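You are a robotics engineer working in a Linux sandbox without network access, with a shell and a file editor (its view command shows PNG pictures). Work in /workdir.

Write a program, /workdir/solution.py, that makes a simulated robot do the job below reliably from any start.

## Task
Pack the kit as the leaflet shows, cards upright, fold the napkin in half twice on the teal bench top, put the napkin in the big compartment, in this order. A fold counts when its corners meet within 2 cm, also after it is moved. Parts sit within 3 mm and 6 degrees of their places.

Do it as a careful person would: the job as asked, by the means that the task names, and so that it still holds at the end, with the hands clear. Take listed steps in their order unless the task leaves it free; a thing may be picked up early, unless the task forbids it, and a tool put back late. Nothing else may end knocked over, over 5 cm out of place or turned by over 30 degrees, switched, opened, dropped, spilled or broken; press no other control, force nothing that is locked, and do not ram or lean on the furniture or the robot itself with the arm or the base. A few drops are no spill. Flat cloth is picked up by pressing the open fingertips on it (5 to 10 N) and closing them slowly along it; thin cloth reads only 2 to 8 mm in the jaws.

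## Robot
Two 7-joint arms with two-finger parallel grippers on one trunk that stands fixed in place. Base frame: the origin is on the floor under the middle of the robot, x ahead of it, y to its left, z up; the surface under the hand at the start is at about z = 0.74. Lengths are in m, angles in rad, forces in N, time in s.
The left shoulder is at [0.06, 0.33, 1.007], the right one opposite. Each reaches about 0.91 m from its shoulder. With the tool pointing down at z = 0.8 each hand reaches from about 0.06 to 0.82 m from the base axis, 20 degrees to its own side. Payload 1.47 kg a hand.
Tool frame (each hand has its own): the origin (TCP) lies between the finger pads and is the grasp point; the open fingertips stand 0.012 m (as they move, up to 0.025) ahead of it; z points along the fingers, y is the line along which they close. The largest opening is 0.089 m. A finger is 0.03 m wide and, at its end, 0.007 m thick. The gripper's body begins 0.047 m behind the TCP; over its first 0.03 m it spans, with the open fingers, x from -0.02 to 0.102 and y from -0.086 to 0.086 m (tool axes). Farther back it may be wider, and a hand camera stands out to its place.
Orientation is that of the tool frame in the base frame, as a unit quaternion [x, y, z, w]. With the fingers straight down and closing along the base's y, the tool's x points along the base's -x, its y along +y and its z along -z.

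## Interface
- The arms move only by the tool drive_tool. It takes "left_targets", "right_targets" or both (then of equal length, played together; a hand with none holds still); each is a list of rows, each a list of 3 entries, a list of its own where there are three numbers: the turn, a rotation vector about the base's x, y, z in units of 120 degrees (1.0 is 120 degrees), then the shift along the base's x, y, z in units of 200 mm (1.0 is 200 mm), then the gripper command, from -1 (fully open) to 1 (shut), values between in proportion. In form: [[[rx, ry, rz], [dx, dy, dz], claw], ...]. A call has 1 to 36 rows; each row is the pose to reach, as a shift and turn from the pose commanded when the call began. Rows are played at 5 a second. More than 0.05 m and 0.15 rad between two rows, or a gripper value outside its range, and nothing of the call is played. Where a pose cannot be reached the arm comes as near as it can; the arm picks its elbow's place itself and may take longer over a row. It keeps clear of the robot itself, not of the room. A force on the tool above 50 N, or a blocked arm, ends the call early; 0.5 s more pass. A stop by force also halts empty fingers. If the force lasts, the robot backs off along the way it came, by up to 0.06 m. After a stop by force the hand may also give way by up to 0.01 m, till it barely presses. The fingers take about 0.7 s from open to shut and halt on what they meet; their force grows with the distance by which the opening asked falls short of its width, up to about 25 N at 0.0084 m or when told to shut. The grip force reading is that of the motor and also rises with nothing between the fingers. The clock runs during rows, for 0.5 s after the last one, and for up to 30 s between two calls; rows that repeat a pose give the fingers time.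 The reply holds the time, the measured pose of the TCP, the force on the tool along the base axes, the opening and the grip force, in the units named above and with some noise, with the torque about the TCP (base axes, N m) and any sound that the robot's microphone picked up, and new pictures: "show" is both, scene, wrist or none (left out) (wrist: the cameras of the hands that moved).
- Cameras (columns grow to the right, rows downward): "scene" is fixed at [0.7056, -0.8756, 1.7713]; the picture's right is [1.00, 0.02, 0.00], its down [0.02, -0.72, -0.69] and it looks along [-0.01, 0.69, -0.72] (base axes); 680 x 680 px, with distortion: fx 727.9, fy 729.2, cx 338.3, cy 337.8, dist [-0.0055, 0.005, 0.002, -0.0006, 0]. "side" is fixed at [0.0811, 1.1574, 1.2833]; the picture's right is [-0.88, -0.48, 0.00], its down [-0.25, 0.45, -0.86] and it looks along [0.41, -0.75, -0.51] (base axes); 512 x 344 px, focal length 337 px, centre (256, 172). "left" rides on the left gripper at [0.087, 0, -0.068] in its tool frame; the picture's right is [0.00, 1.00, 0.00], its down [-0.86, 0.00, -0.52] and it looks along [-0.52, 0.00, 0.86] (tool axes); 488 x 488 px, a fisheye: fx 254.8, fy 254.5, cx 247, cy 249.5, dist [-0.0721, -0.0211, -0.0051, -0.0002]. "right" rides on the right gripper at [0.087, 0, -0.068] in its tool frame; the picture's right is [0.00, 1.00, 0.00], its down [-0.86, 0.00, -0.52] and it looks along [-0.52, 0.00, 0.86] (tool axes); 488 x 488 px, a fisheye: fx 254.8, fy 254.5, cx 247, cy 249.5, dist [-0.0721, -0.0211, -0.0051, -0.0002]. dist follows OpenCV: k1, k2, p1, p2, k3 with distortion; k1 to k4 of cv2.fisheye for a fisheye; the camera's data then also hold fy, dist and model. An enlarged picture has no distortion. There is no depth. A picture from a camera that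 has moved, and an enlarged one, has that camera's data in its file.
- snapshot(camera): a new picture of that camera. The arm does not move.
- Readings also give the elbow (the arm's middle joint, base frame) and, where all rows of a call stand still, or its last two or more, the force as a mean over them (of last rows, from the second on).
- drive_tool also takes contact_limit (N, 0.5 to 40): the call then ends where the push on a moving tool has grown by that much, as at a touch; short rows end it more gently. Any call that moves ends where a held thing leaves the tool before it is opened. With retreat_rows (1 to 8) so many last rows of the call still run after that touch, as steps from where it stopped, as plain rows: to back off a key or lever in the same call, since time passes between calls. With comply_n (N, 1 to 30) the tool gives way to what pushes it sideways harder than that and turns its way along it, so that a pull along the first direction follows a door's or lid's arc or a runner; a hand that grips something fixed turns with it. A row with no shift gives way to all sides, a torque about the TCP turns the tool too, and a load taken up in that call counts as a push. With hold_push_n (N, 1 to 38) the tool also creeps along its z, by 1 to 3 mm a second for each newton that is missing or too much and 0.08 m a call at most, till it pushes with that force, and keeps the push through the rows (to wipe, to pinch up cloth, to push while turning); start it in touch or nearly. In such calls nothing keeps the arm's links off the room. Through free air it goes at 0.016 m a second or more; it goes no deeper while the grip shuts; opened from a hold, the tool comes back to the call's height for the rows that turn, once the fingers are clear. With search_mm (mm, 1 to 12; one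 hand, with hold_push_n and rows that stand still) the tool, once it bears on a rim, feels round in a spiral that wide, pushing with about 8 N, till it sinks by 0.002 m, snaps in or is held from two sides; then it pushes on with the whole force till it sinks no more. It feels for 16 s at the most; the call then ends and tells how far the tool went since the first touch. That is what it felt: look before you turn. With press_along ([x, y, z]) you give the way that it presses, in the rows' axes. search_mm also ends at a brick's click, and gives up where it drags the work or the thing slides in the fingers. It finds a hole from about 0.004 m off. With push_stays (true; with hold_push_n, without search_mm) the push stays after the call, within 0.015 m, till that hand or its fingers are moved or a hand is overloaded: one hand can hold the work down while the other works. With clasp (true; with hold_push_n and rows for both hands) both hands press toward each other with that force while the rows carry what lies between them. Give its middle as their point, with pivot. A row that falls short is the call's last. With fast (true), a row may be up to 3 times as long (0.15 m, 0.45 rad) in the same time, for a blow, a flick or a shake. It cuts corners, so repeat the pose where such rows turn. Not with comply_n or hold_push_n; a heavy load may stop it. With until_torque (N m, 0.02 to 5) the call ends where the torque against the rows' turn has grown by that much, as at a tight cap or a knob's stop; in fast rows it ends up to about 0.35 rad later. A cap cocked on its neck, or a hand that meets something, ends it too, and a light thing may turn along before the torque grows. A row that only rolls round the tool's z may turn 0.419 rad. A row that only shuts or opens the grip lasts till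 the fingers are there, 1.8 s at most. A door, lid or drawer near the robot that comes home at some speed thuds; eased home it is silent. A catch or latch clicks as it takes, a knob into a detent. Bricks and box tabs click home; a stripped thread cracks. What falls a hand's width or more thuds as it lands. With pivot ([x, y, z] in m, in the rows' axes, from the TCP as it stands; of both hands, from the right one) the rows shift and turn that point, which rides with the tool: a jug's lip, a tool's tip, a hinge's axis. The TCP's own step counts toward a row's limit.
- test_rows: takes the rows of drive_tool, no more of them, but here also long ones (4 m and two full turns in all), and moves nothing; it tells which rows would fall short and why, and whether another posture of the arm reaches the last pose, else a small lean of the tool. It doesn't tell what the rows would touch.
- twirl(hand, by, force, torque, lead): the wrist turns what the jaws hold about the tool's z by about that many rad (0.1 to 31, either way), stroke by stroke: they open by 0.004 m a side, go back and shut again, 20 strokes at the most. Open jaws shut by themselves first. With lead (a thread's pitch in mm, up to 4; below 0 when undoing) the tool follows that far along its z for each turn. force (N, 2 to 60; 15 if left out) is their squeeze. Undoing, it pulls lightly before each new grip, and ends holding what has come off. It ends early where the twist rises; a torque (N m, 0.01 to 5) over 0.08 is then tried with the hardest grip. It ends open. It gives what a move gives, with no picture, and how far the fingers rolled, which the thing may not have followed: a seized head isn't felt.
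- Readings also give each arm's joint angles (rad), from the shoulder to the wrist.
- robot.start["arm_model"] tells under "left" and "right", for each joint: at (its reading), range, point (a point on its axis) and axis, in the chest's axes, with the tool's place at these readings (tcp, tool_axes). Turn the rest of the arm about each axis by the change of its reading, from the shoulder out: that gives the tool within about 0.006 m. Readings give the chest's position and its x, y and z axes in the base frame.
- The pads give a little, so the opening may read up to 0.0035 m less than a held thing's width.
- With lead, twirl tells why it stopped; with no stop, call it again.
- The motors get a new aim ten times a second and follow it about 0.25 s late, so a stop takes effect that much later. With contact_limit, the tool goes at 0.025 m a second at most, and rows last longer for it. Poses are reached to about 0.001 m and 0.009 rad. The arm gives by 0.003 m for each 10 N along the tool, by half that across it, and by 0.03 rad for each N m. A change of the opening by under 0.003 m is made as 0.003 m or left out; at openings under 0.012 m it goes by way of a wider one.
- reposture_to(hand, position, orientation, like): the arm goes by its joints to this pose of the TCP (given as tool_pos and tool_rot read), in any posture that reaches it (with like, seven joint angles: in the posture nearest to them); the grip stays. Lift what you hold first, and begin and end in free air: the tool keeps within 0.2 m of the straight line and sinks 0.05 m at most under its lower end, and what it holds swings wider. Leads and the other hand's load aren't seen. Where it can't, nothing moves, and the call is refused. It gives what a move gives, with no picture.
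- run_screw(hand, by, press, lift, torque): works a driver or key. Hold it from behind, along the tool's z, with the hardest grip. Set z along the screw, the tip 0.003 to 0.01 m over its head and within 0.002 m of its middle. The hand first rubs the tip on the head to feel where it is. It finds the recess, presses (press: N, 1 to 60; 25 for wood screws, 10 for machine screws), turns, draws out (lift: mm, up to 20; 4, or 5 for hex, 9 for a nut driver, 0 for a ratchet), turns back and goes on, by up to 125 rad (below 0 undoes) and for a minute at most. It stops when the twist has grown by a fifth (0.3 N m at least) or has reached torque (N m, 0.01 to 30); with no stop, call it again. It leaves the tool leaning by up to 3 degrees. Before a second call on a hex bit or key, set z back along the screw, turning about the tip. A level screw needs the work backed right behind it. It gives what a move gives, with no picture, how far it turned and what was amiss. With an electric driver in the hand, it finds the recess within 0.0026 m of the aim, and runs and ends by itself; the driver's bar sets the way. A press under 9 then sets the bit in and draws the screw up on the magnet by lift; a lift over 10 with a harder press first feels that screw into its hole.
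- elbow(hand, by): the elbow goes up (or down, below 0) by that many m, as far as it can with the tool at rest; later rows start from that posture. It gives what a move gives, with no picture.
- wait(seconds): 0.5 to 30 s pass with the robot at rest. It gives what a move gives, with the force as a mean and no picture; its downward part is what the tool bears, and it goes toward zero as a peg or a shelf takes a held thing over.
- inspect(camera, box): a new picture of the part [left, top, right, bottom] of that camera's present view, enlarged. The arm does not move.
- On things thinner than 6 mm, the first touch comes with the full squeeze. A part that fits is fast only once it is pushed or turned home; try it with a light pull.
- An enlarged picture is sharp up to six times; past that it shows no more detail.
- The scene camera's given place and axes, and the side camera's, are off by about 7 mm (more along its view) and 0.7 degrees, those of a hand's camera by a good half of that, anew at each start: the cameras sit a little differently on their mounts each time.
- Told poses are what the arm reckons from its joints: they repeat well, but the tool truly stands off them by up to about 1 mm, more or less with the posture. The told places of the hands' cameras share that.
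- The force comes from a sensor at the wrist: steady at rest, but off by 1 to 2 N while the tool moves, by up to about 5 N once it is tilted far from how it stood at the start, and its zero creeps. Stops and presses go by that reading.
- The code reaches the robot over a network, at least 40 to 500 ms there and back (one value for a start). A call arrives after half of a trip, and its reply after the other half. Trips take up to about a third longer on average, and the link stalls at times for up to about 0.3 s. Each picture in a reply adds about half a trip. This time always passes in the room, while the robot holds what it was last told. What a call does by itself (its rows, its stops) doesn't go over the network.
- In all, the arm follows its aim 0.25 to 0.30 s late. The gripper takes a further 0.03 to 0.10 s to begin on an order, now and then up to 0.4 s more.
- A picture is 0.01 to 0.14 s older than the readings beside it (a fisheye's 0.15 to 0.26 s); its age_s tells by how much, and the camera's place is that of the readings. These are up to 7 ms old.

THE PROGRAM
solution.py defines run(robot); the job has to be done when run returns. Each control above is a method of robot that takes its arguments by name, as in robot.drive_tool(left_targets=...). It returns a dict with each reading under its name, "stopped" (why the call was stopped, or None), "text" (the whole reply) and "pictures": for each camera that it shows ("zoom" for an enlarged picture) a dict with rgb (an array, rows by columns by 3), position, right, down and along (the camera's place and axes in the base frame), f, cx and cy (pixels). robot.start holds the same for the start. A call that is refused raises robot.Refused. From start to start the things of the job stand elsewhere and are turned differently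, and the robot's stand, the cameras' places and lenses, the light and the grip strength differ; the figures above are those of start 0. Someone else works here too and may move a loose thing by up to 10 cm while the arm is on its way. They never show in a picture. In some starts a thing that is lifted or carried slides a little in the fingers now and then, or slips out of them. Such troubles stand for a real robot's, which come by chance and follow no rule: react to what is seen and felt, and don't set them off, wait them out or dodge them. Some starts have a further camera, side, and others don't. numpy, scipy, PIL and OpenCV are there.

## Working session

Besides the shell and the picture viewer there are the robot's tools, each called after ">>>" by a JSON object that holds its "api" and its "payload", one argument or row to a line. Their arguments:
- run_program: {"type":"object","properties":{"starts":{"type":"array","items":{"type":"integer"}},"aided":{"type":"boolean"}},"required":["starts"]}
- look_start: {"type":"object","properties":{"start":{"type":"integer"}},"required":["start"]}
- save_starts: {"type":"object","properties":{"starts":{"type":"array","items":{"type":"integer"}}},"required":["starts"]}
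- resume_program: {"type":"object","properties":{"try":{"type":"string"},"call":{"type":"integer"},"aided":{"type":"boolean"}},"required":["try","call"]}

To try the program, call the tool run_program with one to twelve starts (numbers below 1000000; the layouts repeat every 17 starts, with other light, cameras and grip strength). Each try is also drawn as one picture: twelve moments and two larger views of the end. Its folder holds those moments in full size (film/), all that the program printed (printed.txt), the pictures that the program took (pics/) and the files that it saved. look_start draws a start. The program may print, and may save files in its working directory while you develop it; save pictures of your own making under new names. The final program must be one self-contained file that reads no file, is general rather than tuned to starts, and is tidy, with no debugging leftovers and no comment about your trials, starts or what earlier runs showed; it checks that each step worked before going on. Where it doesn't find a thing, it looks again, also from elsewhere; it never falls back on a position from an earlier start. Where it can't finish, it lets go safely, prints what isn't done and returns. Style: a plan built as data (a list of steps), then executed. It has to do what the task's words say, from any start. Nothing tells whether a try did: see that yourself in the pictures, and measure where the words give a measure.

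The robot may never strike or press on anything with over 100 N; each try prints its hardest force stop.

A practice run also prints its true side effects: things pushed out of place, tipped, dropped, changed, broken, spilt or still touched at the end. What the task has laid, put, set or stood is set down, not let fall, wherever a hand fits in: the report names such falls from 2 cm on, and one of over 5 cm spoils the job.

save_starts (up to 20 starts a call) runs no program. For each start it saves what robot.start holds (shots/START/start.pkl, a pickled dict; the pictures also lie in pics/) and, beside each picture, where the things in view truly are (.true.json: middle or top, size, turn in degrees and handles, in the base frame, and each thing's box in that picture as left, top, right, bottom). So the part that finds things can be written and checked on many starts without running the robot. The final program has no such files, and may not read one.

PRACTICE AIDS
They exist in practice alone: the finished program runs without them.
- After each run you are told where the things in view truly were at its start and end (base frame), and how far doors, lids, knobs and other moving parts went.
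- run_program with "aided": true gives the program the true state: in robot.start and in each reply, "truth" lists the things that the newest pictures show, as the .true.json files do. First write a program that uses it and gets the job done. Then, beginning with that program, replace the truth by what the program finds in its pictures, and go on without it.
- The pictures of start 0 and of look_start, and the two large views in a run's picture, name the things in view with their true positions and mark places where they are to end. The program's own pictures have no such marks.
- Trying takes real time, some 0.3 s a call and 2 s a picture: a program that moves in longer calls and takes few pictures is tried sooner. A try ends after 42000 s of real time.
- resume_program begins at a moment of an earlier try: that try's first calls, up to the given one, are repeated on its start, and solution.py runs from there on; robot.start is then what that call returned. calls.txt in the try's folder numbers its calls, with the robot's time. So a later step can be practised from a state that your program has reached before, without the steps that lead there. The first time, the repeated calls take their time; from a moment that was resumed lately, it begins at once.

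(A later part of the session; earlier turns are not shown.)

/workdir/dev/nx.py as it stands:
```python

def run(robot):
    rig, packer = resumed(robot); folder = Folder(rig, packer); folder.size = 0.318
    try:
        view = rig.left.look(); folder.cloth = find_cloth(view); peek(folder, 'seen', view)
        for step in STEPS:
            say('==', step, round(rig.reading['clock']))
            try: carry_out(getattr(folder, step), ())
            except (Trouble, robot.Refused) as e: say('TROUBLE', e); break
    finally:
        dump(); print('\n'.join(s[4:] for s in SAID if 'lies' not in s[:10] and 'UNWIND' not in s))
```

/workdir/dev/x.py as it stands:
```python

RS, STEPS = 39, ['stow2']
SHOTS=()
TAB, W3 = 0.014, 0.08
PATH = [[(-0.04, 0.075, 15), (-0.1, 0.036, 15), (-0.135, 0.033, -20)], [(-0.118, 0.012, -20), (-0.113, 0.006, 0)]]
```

View /tmp/m1.png

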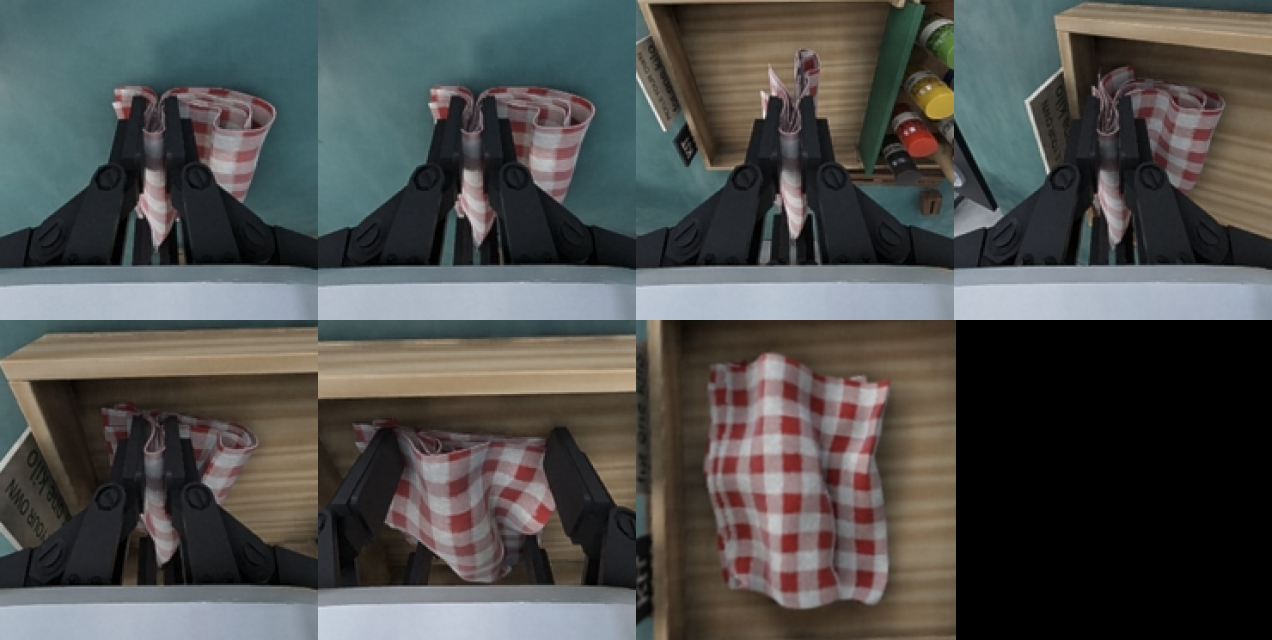

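```bash
cd /workdir && ls dev && wc -l dev/p*.py && cat b.sh r.sh
```

```text
# notes (dev only)
Leaflet (start 0): 1 box; 2 divider; 3 garlic(back row,+y end)+salt(2nd); 4 vinegar(3rd)+tamper(4th, -y end);
5 dill green(front,+y end)+mustard yellow; 6 chilli red + peppercorn black(-y end); 7 gift card (+y slot) + ticket (-y slot), slots on the box's near (-x) outer wall.
Box frame (u fwd, v left, origin truth centre, mm; fit with dev/fitgeo.py): apparent rim edges uf=180 un=-165.6 hw=117.75 wall=7.5 zr=36; holes top z=22.4, back row u=144.23 r=21,21,19,17.5; front row u=88.33 r=16; pitch 53 (v=79.5,26.5,..)
slots z=17.3 u=-172.94; card slot v 81.7..-9.9 (w 4), ticket slot v -33..-82.5 (w 5). floor z=6. table z=0.74. Hand cam errors up to 9mm/7mrad; edge fit gives ~0.2mm.
Tool att(yaw,tilt): camera on the outward side (joint7~0). Wrist flips posture when joint6 passes 0 with lateral moves. After "fell short" commanded pose = reached pose.
Divider guides: posts u 47-52, 59-64 (gap centre 55.5), v 104.5..110. Fingers: tip z=+23 shut/22 at 45mm/12 open; 6.1 thick for z>0, 12 thick behind; pads z -15..21; x +-15.
Design: hand-eye calib = box edges (4-5 views) + finger outline; look at box from pre-insert pose; ticket gripped by its edges with tilt (far), relay via big compartment when one grasp can't serve both ends.
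Code: dev/p0_base.py (Pose, View, Linkage), dev/p1_hand.py (Hand, Rig), dev/dbg.py (logs every look to log.pkl), ./b.sh dev/eN.py builds solution.py. dev/show.py RUN "idx" cols size -> /tmp/m1.png.
Each start in a run_program reply costs ~1.2k tokens: print little. Survey data set (aided): runs/006_start0..8 (tags first, cal, fing, jars, napkin, leaflet)
Leaflet identical in layouts 0-8 (checked); check 9-16 some time.
dev/p2_edges.py (fit/trace/Chart/tones), dev/p3_kit.py (colours, box model, find_box, solve_mount) work; dev/lib.py = offline helpers (mkview, truth, draw); dev/fix006.pkl = fixes for runs/006.
calibration recipe in dev/e_calib.py (calib()). Arm has dead band ~0.5mm for tiny moves; reached within ~0.5-1mm. run 007: pre/grip/held/side pictures of 5 shapes (idx 14+4j+i).
NAPKIN (315x307, cloth sim costs ~5 s real per sim s): pinch = both tips ON cloth, w 20-30mm, hold_push 7N (width 0 = missed, .002 one layer, .0076 two). Pinching hems folds a tab back (bad).
Best: two hands pinch ON the crease line at edge middles (closing across crease), lift 175, lay down by dragging -> corners 4-7mm. One hand on the 157mm strip droops -> need two hands. dev/nap.py helpers, e4.py.
Hands back to back (cameras pointing away) can be 0.107 apart at tilt 0 (0.10 at 4 deg). joint ranges +-175 (j6 -95..178, j4 -3..181).
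Napkin plan: left-hand drag if right can't reach; fold 1 (side-edge middles, rotate crease to ~20 deg, lay toward -y); fold 2 two hands back to back, lay toward +x; release; re-pinch by crease; lay into bay toward +x.
dev/p7_napkin.py (Cloth, find_cloth) good; dev/p8_fold.py (drag + fold 1 work, run 015). Build: ./b.sh dev/cal.py dev/e6.py. Pinch must close ALONG a free edge. Fold 2 pinch (w40, 7.5N) took only the top layer (width .0026).
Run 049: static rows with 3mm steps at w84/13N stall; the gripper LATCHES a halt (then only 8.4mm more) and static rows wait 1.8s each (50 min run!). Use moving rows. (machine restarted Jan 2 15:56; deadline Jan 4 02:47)
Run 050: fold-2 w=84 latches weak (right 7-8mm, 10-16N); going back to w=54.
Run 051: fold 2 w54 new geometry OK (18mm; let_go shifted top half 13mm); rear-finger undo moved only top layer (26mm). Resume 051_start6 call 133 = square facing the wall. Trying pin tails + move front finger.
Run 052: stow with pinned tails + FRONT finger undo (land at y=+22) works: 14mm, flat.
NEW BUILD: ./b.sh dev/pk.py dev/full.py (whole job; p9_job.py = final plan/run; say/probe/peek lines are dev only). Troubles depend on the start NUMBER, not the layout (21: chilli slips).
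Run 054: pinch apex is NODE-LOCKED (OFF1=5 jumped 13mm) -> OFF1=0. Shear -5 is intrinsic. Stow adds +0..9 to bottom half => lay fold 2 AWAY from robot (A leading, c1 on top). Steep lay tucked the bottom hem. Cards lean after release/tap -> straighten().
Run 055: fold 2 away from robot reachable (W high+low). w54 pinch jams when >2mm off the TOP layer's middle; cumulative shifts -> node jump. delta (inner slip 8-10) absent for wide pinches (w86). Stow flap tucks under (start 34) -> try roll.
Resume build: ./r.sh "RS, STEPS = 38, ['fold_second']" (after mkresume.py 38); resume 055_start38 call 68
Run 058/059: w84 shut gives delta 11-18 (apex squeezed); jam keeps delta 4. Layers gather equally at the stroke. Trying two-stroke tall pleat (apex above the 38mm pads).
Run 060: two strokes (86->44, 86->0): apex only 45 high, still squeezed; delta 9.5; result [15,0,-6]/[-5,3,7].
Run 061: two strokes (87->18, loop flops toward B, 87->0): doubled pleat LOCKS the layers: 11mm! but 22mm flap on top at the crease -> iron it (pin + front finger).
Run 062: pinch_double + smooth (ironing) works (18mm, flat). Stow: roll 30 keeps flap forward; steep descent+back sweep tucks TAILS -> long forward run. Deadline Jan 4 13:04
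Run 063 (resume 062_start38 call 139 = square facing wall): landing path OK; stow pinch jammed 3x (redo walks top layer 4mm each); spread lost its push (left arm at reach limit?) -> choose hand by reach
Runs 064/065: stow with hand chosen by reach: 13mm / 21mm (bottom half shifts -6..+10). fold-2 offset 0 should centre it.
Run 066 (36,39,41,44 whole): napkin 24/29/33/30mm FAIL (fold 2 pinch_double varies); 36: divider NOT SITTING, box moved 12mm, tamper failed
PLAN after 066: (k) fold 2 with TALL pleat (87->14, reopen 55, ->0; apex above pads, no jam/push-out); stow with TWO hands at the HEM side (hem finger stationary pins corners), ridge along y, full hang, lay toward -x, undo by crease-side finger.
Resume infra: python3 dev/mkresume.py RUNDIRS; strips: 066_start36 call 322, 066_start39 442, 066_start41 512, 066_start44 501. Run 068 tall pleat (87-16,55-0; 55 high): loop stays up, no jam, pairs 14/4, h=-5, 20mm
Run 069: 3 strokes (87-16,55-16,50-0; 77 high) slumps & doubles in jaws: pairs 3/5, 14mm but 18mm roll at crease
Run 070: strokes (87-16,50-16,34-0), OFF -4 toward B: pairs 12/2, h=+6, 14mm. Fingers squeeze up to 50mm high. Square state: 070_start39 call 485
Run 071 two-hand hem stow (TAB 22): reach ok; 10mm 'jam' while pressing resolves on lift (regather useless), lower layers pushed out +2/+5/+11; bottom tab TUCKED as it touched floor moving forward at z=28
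base.py
cal.py
core.py
dbg.py
e1.py
e2.py
e3.py
e4.py
e5.py
e6.py
e7.py
e8.py
e9.py
e_calib.py
ex1.py
fast.py
fitgeo.py
fix006.pkl
full.py
k1.py
k2.py
k3.py
lib.py
mkresume.py
nap.py
nap_only.py
nx.py
old_fold.py
old_fold2.py
old_fold3.py
old_stripe.py
p0_base.py
p1_hand.py
p2_edges.py
p3_kit.py
p4_parts.py
p5_plan.py
p6_pack.py
p7_napkin.py
p8_fold.py
p9_job.py
pk.py
plan_t.py
rc.py
rc2.py
rect.py
res.py
show.py
x.py
  222 dev/p0_base.py
  206 dev/p1_hand.py
  191 dev/p2_edges.py
  104 dev/p3_kit.py
  162 dev/p4_parts.py
   86 dev/p5_plan.py
  318 dev/p6_pack.py
   68 dev/p7_napkin.py
  266 dev/p8_fold.py
   42 dev/p9_job.py
   19 dev/pk.py
   20 dev/plan_t.py
 1704 total
#!/bin/bash
# dev build: parts + debug hooks + experiment files
cd /workdir; cat dev/p[0-9]_*.py dev/dbg.py "$@" > solution.py; python3 -m py_compile solution.py
#!/bin/bash
# resume build: parameters as arguments (python lines)
cd /workdir; printf '%s\n' "" "$@" > dev/x.py; ./b.sh dev/pk.py dev/full.py dev/res.py dev/nx.py dev/ex1.py dev/x.py
```

```bash
cd /workdir && cat dev/p0_base.py dev/p1_hand.py
```

```text
from functools import cached_property

import cv2
import numpy as np
from scipy.spatial.transform import Rotation

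HANDS = ('left', 'right')
BENCH = 0.74
MM = 0.001
UP = np.array([0.0, 0.0, 1.0])
EYE = np.array([0.087, 0.0, -0.068])      # the hand camera in the tool frame
GAZE = np.array([-0.516, 0.0, 0.857])     # its line of sight
OPEN = 0.0887
CRUISE = BENCH + 0.2                      # the TCP's least height on its way
rad = np.radians
norm = np.linalg.norm


class Trouble(Exception):
    """A step that cannot be finished."""


class Slipped(Trouble):
    """What was held has left the fingers."""


class Moved(Trouble):
    """A thing is no longer where it was seen."""


# ---------------------------------------------------------------- geometry

def turn(vector):
    return cv2.Rodrigues(np.array(vector, float))[0]


def turn_of(matrix):
    return Rotation.from_matrix(matrix).as_rotvec()


def wrap(angle, period=2 * np.pi):
    return (angle + period / 2) % period - period / 2


def heading(angle):
    return np.array([np.cos(angle), np.sin(angle), 0.0])


def bearing(vector):
    return np.arctan2(vector[1], vector[0])


def unit(vectors):
    return vectors / (norm(vectors, axis=-1, keepdims=True) + 1e-12)


class Pose:
    """A place and an attitude; pose @ other chains two, pose(points) maps points."""

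    def __init__(self, p=(0, 0, 0), R=np.eye(3)):
        self.p, self.R = np.array(p, float), np.array(R, float)

    def __matmul__(self, other):
        return Pose(self(other.p), self.R @ other.R)

    def __call__(self, points):
        return np.asarray(points, float) @ self.R.T + self.p

    def __add__(self, shift):
        return Pose(self.p + shift, self.R)

    def inv(self):
        return Pose(-self.p @ self.R, self.R.T)

    def nudged(self, x):
        """Shifted by x[:3] and turned by x[3:], both in its own axes."""
        return self @ Pose(x[:3], turn(x[3:6]))

    def at_height(self, z):
        return Pose([self.p[0], self.p[1], z], self.R)

    def toward(self, other, share):
        return Pose(self.p + share * (other.p - self.p), turn(share * turn_of(other.R @ self.R.T)) @ self.R)

    def gap(self, other):
        return norm(other.p - self.p), norm(turn_of(other.R @ self.R.T))

    @property
    def yaw(self):
        return bearing(self.R[:, 0])


def upright(p, yaw=0.0):
    return Pose(p, turn([0, 0, yaw]))


def tool(p, yaw, tilt=0.0):
    """A tool pose: the camera stands out toward yaw, and the fingers lean that way by tilt."""
    return Pose(p, turn([0, 0, yaw]) @ turn([0, -tilt, 0]) @ np.diag([1.0, -1.0, -1.0]))


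def viewpoint(target, yaw, tilt, distance):
    """The tool pose whose camera looks straight at the target."""
    R = tool(target, yaw, tilt).R
    return Pose(np.asarray(target) - R @ (GAZE * distance + EYE), R)


def overhead(target, yaw, height, tilt=0.17):
    """The tool pose whose camera stands straight over the target."""
    R = tool(target, yaw, tilt).R
    return Pose(np.asarray(target) + height * UP - R @ EYE, R)


def corners(low, high):
    return np.array([[x, y, z] for x in (low[0], high[0]) for y in (low[1], high[1]) for z in (low[2], high[2])])


# ---------------------------------------------------------------- cameras

class View:
    """A picture, its lens, and the poses of the camera and of the hand that took it."""

    def __init__(self, data, hand=None, tcp=None, width=OPEN):
        self.rgb = data['rgb']
        u, _, vt = np.linalg.svd(np.array([data['right'], data['down'], data['along']], float).T)
        self.told = self.eye = Pose(data['position'], u @ vt)
        self.f = np.array([data['f'], data.get('fy', data['f'])])
        self.c = np.array([data['cx'], data['cy']]) - 0.5
        self.model, self.k = data.get('model'), data.get('dist')
        self.hand, self.tcp, self.width = hand, tcp, width

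    def bend(self, angle):
        a2 = angle * angle
        return angle * (1 + a2 * (self.k[0] + a2 * (self.k[1] + a2 * (self.k[2] + a2 * self.k[3]))))

    def project(self, points, eye=None):
        eye = eye or self.eye
        local = (np.asarray(points, float) - eye.p) @ eye.R
        xy, z = local[..., :2], local[..., 2:]
        if self.model == 'fisheye':
            r = norm(xy, axis=-1, keepdims=True) + 1e-12
            return xy / r * self.bend(np.minimum(np.arctan2(r, z), 1.35)) * self.f + self.c
        return xy / np.maximum(z, 1e-4) * self.f + self.c

    def inside(self, pixels, margin=3):
        ok = (pixels.min(-1) > margin) & (pixels[..., 0] < self.rgb.shape[1] - 1 - margin)
        ok &= pixels[..., 1] < self.rgb.shape[0] - 1 - margin
        return ok & (norm(pixels - self.c, axis=-1) < 236 - margin) if self.model == 'fisheye' else ok


def sample(image, pixels):
    """The image's values at an array of pixel positions."""
    flat = np.clip(pixels, -9, 9000).reshape(-1, 2).astype(np.float32)
    count = len(flat)
    flat = np.concatenate([flat, np.zeros((-count % 1024 or 1024, 2), np.float32)]).reshape(-1, 1024, 2)
    values = cv2.remap(image, flat, None, cv2.INTER_LINEAR)
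    return values.reshape(-1, *image.shape[2:])[:count].reshape(*pixels.shape[:-1], *image.shape[2:])


# ---------------------------------------------------------------- arms

class Linkage:
    """The joints of one arm, to tell which poses it reaches and in which posture."""

    def __init__(self, model, chest):
        self.zero = np.array(model['at'])
        self.limits = np.array(model['range'])
        self.points = chest(model['point'])
        self.axes = unit(np.array(model['axis'])) @ chest.R.T
        self.tcp = chest @ Pose(model['tcp'], np.array(model['tool_axes']).T)
        self.shoulder = self.points[0]

    def forward(self, joints):
        """The tool's pose, and the points and axes of the joints."""
        R, p, points, axes = np.eye(3), np.zeros(3), [], []
        for point, axis, angle in zip(self.points, self.axes, joints - self.zero):
            points.append(R @ point + p)
            axes.append(R @ axis)
            R = R @ turn(axis * angle)
            p = points[-1] - R @ point
        return Pose(p, R) @ self.tcp, np.array(points), np.array(axes)

    def spare(self, pose):
        """How much reach is left at this pose, with the wrist on the shoulder's side."""
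        way = self.shoulder - pose([0, 0, -0.247])
        along = way @ pose.R[:, 2]
        return 0.649 - np.hypot(along, norm(way - along * pose.R[:, 2]) - 0.076)

    def azimuth(self, point):
        return bearing(np.asarray(point) - self.shoulder)

    def eased(self, pose, spare=0.015):
        """The pose, leaning about the fingertips away from the shoulder as far as the reach needs."""
        tips, leaning = pose([0, 0, 0.023]), pose
        axis = heading(self.azimuth(pose.p) - np.pi / 2)
        for angle in np.arange(0.01, 0.9, 0.01):
            if self.spare(leaning) >= spare:
                break
            leaning = Pose(tips, turn(angle * axis)) @ (pose + -tips)
        return leaning

    def swing(self, pose):
        """How far the hand is turned from pointing its camera away from the shoulder."""
        return wrap(pose.yaw - self.azimuth(pose.p))

    def posture(self, pose):
        """Joint angles for the pose with the elbow up and the wrist unflipped, or None."""
        start = self.azimuth(pose.p)
        joints = np.array([start * self.axes[0, 2], 0.2, 0, 1.6, 0, 1.2, -self.swing(pose)])
        weights = np.array([1, 1, 0.6, 1, 0.6, 1, 1.5])
        for step in range(70):
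            now, points, axes = self.forward(joints)
            error = np.concatenate([pose.p - now.p, 0.3 * turn_of(pose.R @ now.R.T)])
            if step > 35 and norm(error) < 1e-4:
                inside = (joints > self.limits[:, 0] + 0.12) & (joints < self.limits[:, 1] - 0.12)
                return joints if inside.all() else None
            J = np.vstack([np.cross(axes, now.p - points).T, 0.3 * axes.T]) * weights
            inverse = J.T @ np.linalg.inv(J @ J.T + 2e-4 * np.eye(6))
            wish = -0.3 * joints * [0, 0, 1, 0, 1, 0, 0] * (step < 35)
            change = weights * (inverse @ (error - J @ wish) + wish)
            joints = joints + change * min(1, 0.3 / (abs(change).max() + 1e-9))
        return None


def claw_for(width):
    return float(np.clip(1 - 2 * width / 0.0893, -1, 1))


def easing(count):
    shares = np.arange(1, count + 1) / count
    return shares - 0.2 * np.sin(2 * np.pi * shares) / (2 * np.pi)


def between(start, goals, pace, arm=0.2):
    """Poses from start through the goals, at most pace apart, easing in and out of each leg."""
    poses = []
    for goal in goals:
        length, angle = start.gap(goal)
        count = int(np.ceil(1.2 * max(length / pace, angle / min(0.14, pace / arm), 1e-6)))
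        poses += [start.toward(goal, share) for share in easing(count)]
        start = goal
    return poses


def row(start, pose, claw):
    return [(turn_of(pose.R @ start.R.T) / rad(120)).tolist(), ((pose.p - start.p) / 0.2).tolist(), float(claw)]


class Hand:
    """One arm with its gripper and camera."""

    def __init__(self, rig, name):
        start = rig.robot.start
        self.rig, self.robot, self.name = rig, rig.robot, name
        chest = Pose(start['chest position'], np.array(start['chest axes']).T)
        self.arm = Linkage(start['arm_model'][name], chest)
        self.side = 1 if name == 'left' else -1
        self.rest = tool([0.4, 0.6 * self.side, 1.05], 0.6 * self.side, 0.1)
        self.claw = -1.0
        self.lens = View(start['pictures'][name])
        self.mount = self.pose.inv() @ self.lens.told
        self.fix = np.zeros(6)

    def read(self, what):
        return np.array(self.rig.reading[f'{self.name}_{what}'])

    @property
    def pose(self):
        return Pose(self.read('tool_pos'), Rotation.from_quat(self.read('tool_rot')).as_matrix())

    @property
    def width(self):
        return float(self.read('gripper_width'))

    def play(self, poses, claws=None, **options):
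        return self.rig.play({self: poses}, {self: claws} if claws is not None else {}, **options)

    def move(self, *goals, pace=0.045, hold=0, **options):
        return self.play(between(self.pose, goals, pace) + [goals[-1]] * hold, **options)

    def route(self, goal, height=CRUISE):
        """Three stations to the goal: up clear of the bench, half way round, and over the goal."""
        first, last = (pose.at_height(max(pose.p[2], height)) for pose in (self.pose, goal))
        half = first.toward(last, 0.5)
        swings = self.arm.swing(first), self.arm.swing(last)
        if abs(swings[0] - swings[1]) > 2:
            half = tool(half.p, self.arm.azimuth(half.p) + np.mean(swings))
        return [self.arm.eased(pose) for pose in (first, half, last)]

    def travel(self, stations, pace=0.045):
        """Goes through the stations in short legs, and undoes any twist that the upper arm gathers on the way."""
        for station in stations:
            start = self.pose
            count = int(start.gap(station)[0] / 0.22) + 1
            for k in range(count):
                pose = self.arm.eased(start.toward(station, (k + 1) / count))
                stopped = self.move(pose, pace=pace)
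                if self.wound and 'left the tool' not in (stopped or ''):
                    stopped = self.unwind(pose)
                if stopped and 'out of reach' not in stopped:
                    return stopped
        return stopped

    def go(self, goal, hold=0):
        """Takes the empty hand to the goal over the tops of things."""
        self.travel(self.route(goal))
        return self.move(goal, hold=hold)

    @property
    def wound(self):
        joints = self.read('joint angles')
        return abs(joints[2]) > (1.0 if joints[1] < 0.3 else 1.6) or abs(joints[4]) > 2.1

    def unwind(self, goal):
        """Rises, takes a plain posture well over the goal, and comes down on it."""
        high = self.arm.eased(goal.at_height(max(goal.p[2], BENCH + 0.27)))
        self.move(self.arm.eased(self.pose.at_height(high.p[2])))
        before = self.read('joint angles')
        ok = self.reposture(high)
        say(' UNWIND', self.name, ok, np.degrees(before).round(), np.degrees(self.read('joint angles')).round())
        return self.move(high, goal)

    def grip(self, width):
        """Sets the opening; a width of 0 squeezes with the full force."""
        return self.rig.grip([self], width)

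    def reposture(self, pose):
        joints = self.arm.posture(pose)
        if joints is None:
            return False
        try:
            self.rig.note(self.robot.reposture_to(
                hand=self.name, position=pose.p.tolist(), like=joints.tolist(),
                orientation=Rotation.from_matrix(pose.R).as_quat().tolist()))
        except self.robot.Refused:
            return False
        return True

    def park(self):
        if self.pose.gap(self.rest)[0] > 0.02:
            self.go(self.rest)

    def look(self, points=None, pad=5):
        """A new picture from this hand: the whole fisheye, or enlarged round the points."""
        if points is None:
            data = self.rig.note(self.robot.snapshot(camera=self.name))['pictures'][self.name]
        else:
            pixels = self.lens.project(points, (self.pose @ self.mount).nudged(self.fix))
            middle = np.clip((pixels.min(0) + pixels.max(0)) / 2, 60, 428)
            half = np.clip(np.ptp(pixels, axis=0).max() / 2 + pad, 30, 150)
            box = np.clip([middle - half, middle + half], 0, 488).ravel().astype(int).tolist()
            data = self.rig.note(self.robot.inspect(camera=self.name, box=box))['pictures']['zoom']
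        view = View(data, self, None, self.width)
        view.tcp = view.told @ self.mount.inv()
        view.eye = view.told.nudged(self.fix)
        return view


class Rig:
    """The robot with its latest readings."""

    def __init__(self, robot):
        self.robot, self.reading = robot, dict(robot.start)
        self.left, self.right = self.hands = [Hand(self, name) for name in HANDS]

    def other(self, hand):
        return self.left if hand is self.right else self.right

    def note(self, reply):
        self.reading.update(reply)
        return reply

    def play(self, paths, claws, **options):
        """Drives each hand through its poses, one a row; tells why that ended early, if it did."""
        starts = {hand: hand.pose for hand in paths}
        steps = {hand: [(starts[hand], hand.claw)] for hand in paths}
        for k, poses in enumerate(zip(*paths.values())):
            gaps = np.array([steps[hand][-1][0].gap(pose) for hand, pose in zip(paths, poses)])
            count = int((gaps / [0.049, 0.147]).max()) + 1
            for hand, pose in zip(paths, poses):
                last, claw = steps[hand][-1][0], claws[hand][k] if hand in claws else hand.claw
                steps[hand] += [(last.toward(pose, (j + 1) / count), claw) for j in range(count)]
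        for first in range(1, max(map(len, steps.values())), 36):
            rows = {}
            for hand in paths:
                part = steps[hand][first:first + 36]
                rows[hand.name + '_targets'] = [row(starts[hand], pose, claw) for pose, claw in part]
                starts[hand], hand.claw = part[-1]
            reply = self.note(self.robot.drive_tool(**rows, **options))
            short = [str(value) for key, value in reply.items() if 'out of reach' in key]
            if reply['stopped'] or short:
                return reply['stopped'] or 'out of reach: ' + short[0]
        return None

    def move(self, goals, pace=0.045, hold=0, **options):
        """Moves the hands together, each through its own list of goals."""
        paths = {hand: [hand.pose] for hand in goals}
        for leg in zip(*goals.values()):
            count = max(len(between(paths[hand][-1], [goal], pace)) for hand, goal in zip(goals, leg))
            for hand, goal in zip(goals, leg):
                paths[hand] += [paths[hand][-1].toward(goal, share) for share in easing(count)]
        return self.play({hand: path[1:] + path[-1:] * hold for hand, path in paths.items()}, {}, **options)

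    def go(self, goals, hold=0):
        """Takes the hands to their goals over the tops of things."""
        return self.move({hand: hand.route(goal) + [goal] for hand, goal in goals.items()}, hold=hold)

    def grip(self, hands, width, rows=2):
        return self.play({hand: [hand.pose] * rows for hand in hands}, {hand: [claw_for(width)] * rows for hand in hands})

    def carry(self, grips, frames):
        """Takes the hands along with a moving frame, in which grips gives their poses."""
        return self.play({hand: [hand.arm.eased(frame @ grip) for frame in frames] for hand, grip in grips.items()}, {})

    def wake(self):
        for hand in self.hands:
            hand.reposture(hand.rest)

    def withdraw(self):
        """Sets down whatever the hands still hold, lets go of it, and parks them."""
        holding = [hand for hand in self.hands if hand.claw > 0.95 and hand.width > 0.001]
        if holding:
            drop = min(hand.pose.p[2] for hand in holding) - BENCH - 0.03
            self.move({hand: [hand.pose + -max(drop, 0.001) * UP] for hand in holding}, pace=0.006, contact_limit=4)
        for hand in holding:
            hand.grip(min(hand.width + 0.012, OPEN))
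        for hand in self.hands:
            hand.park()
```

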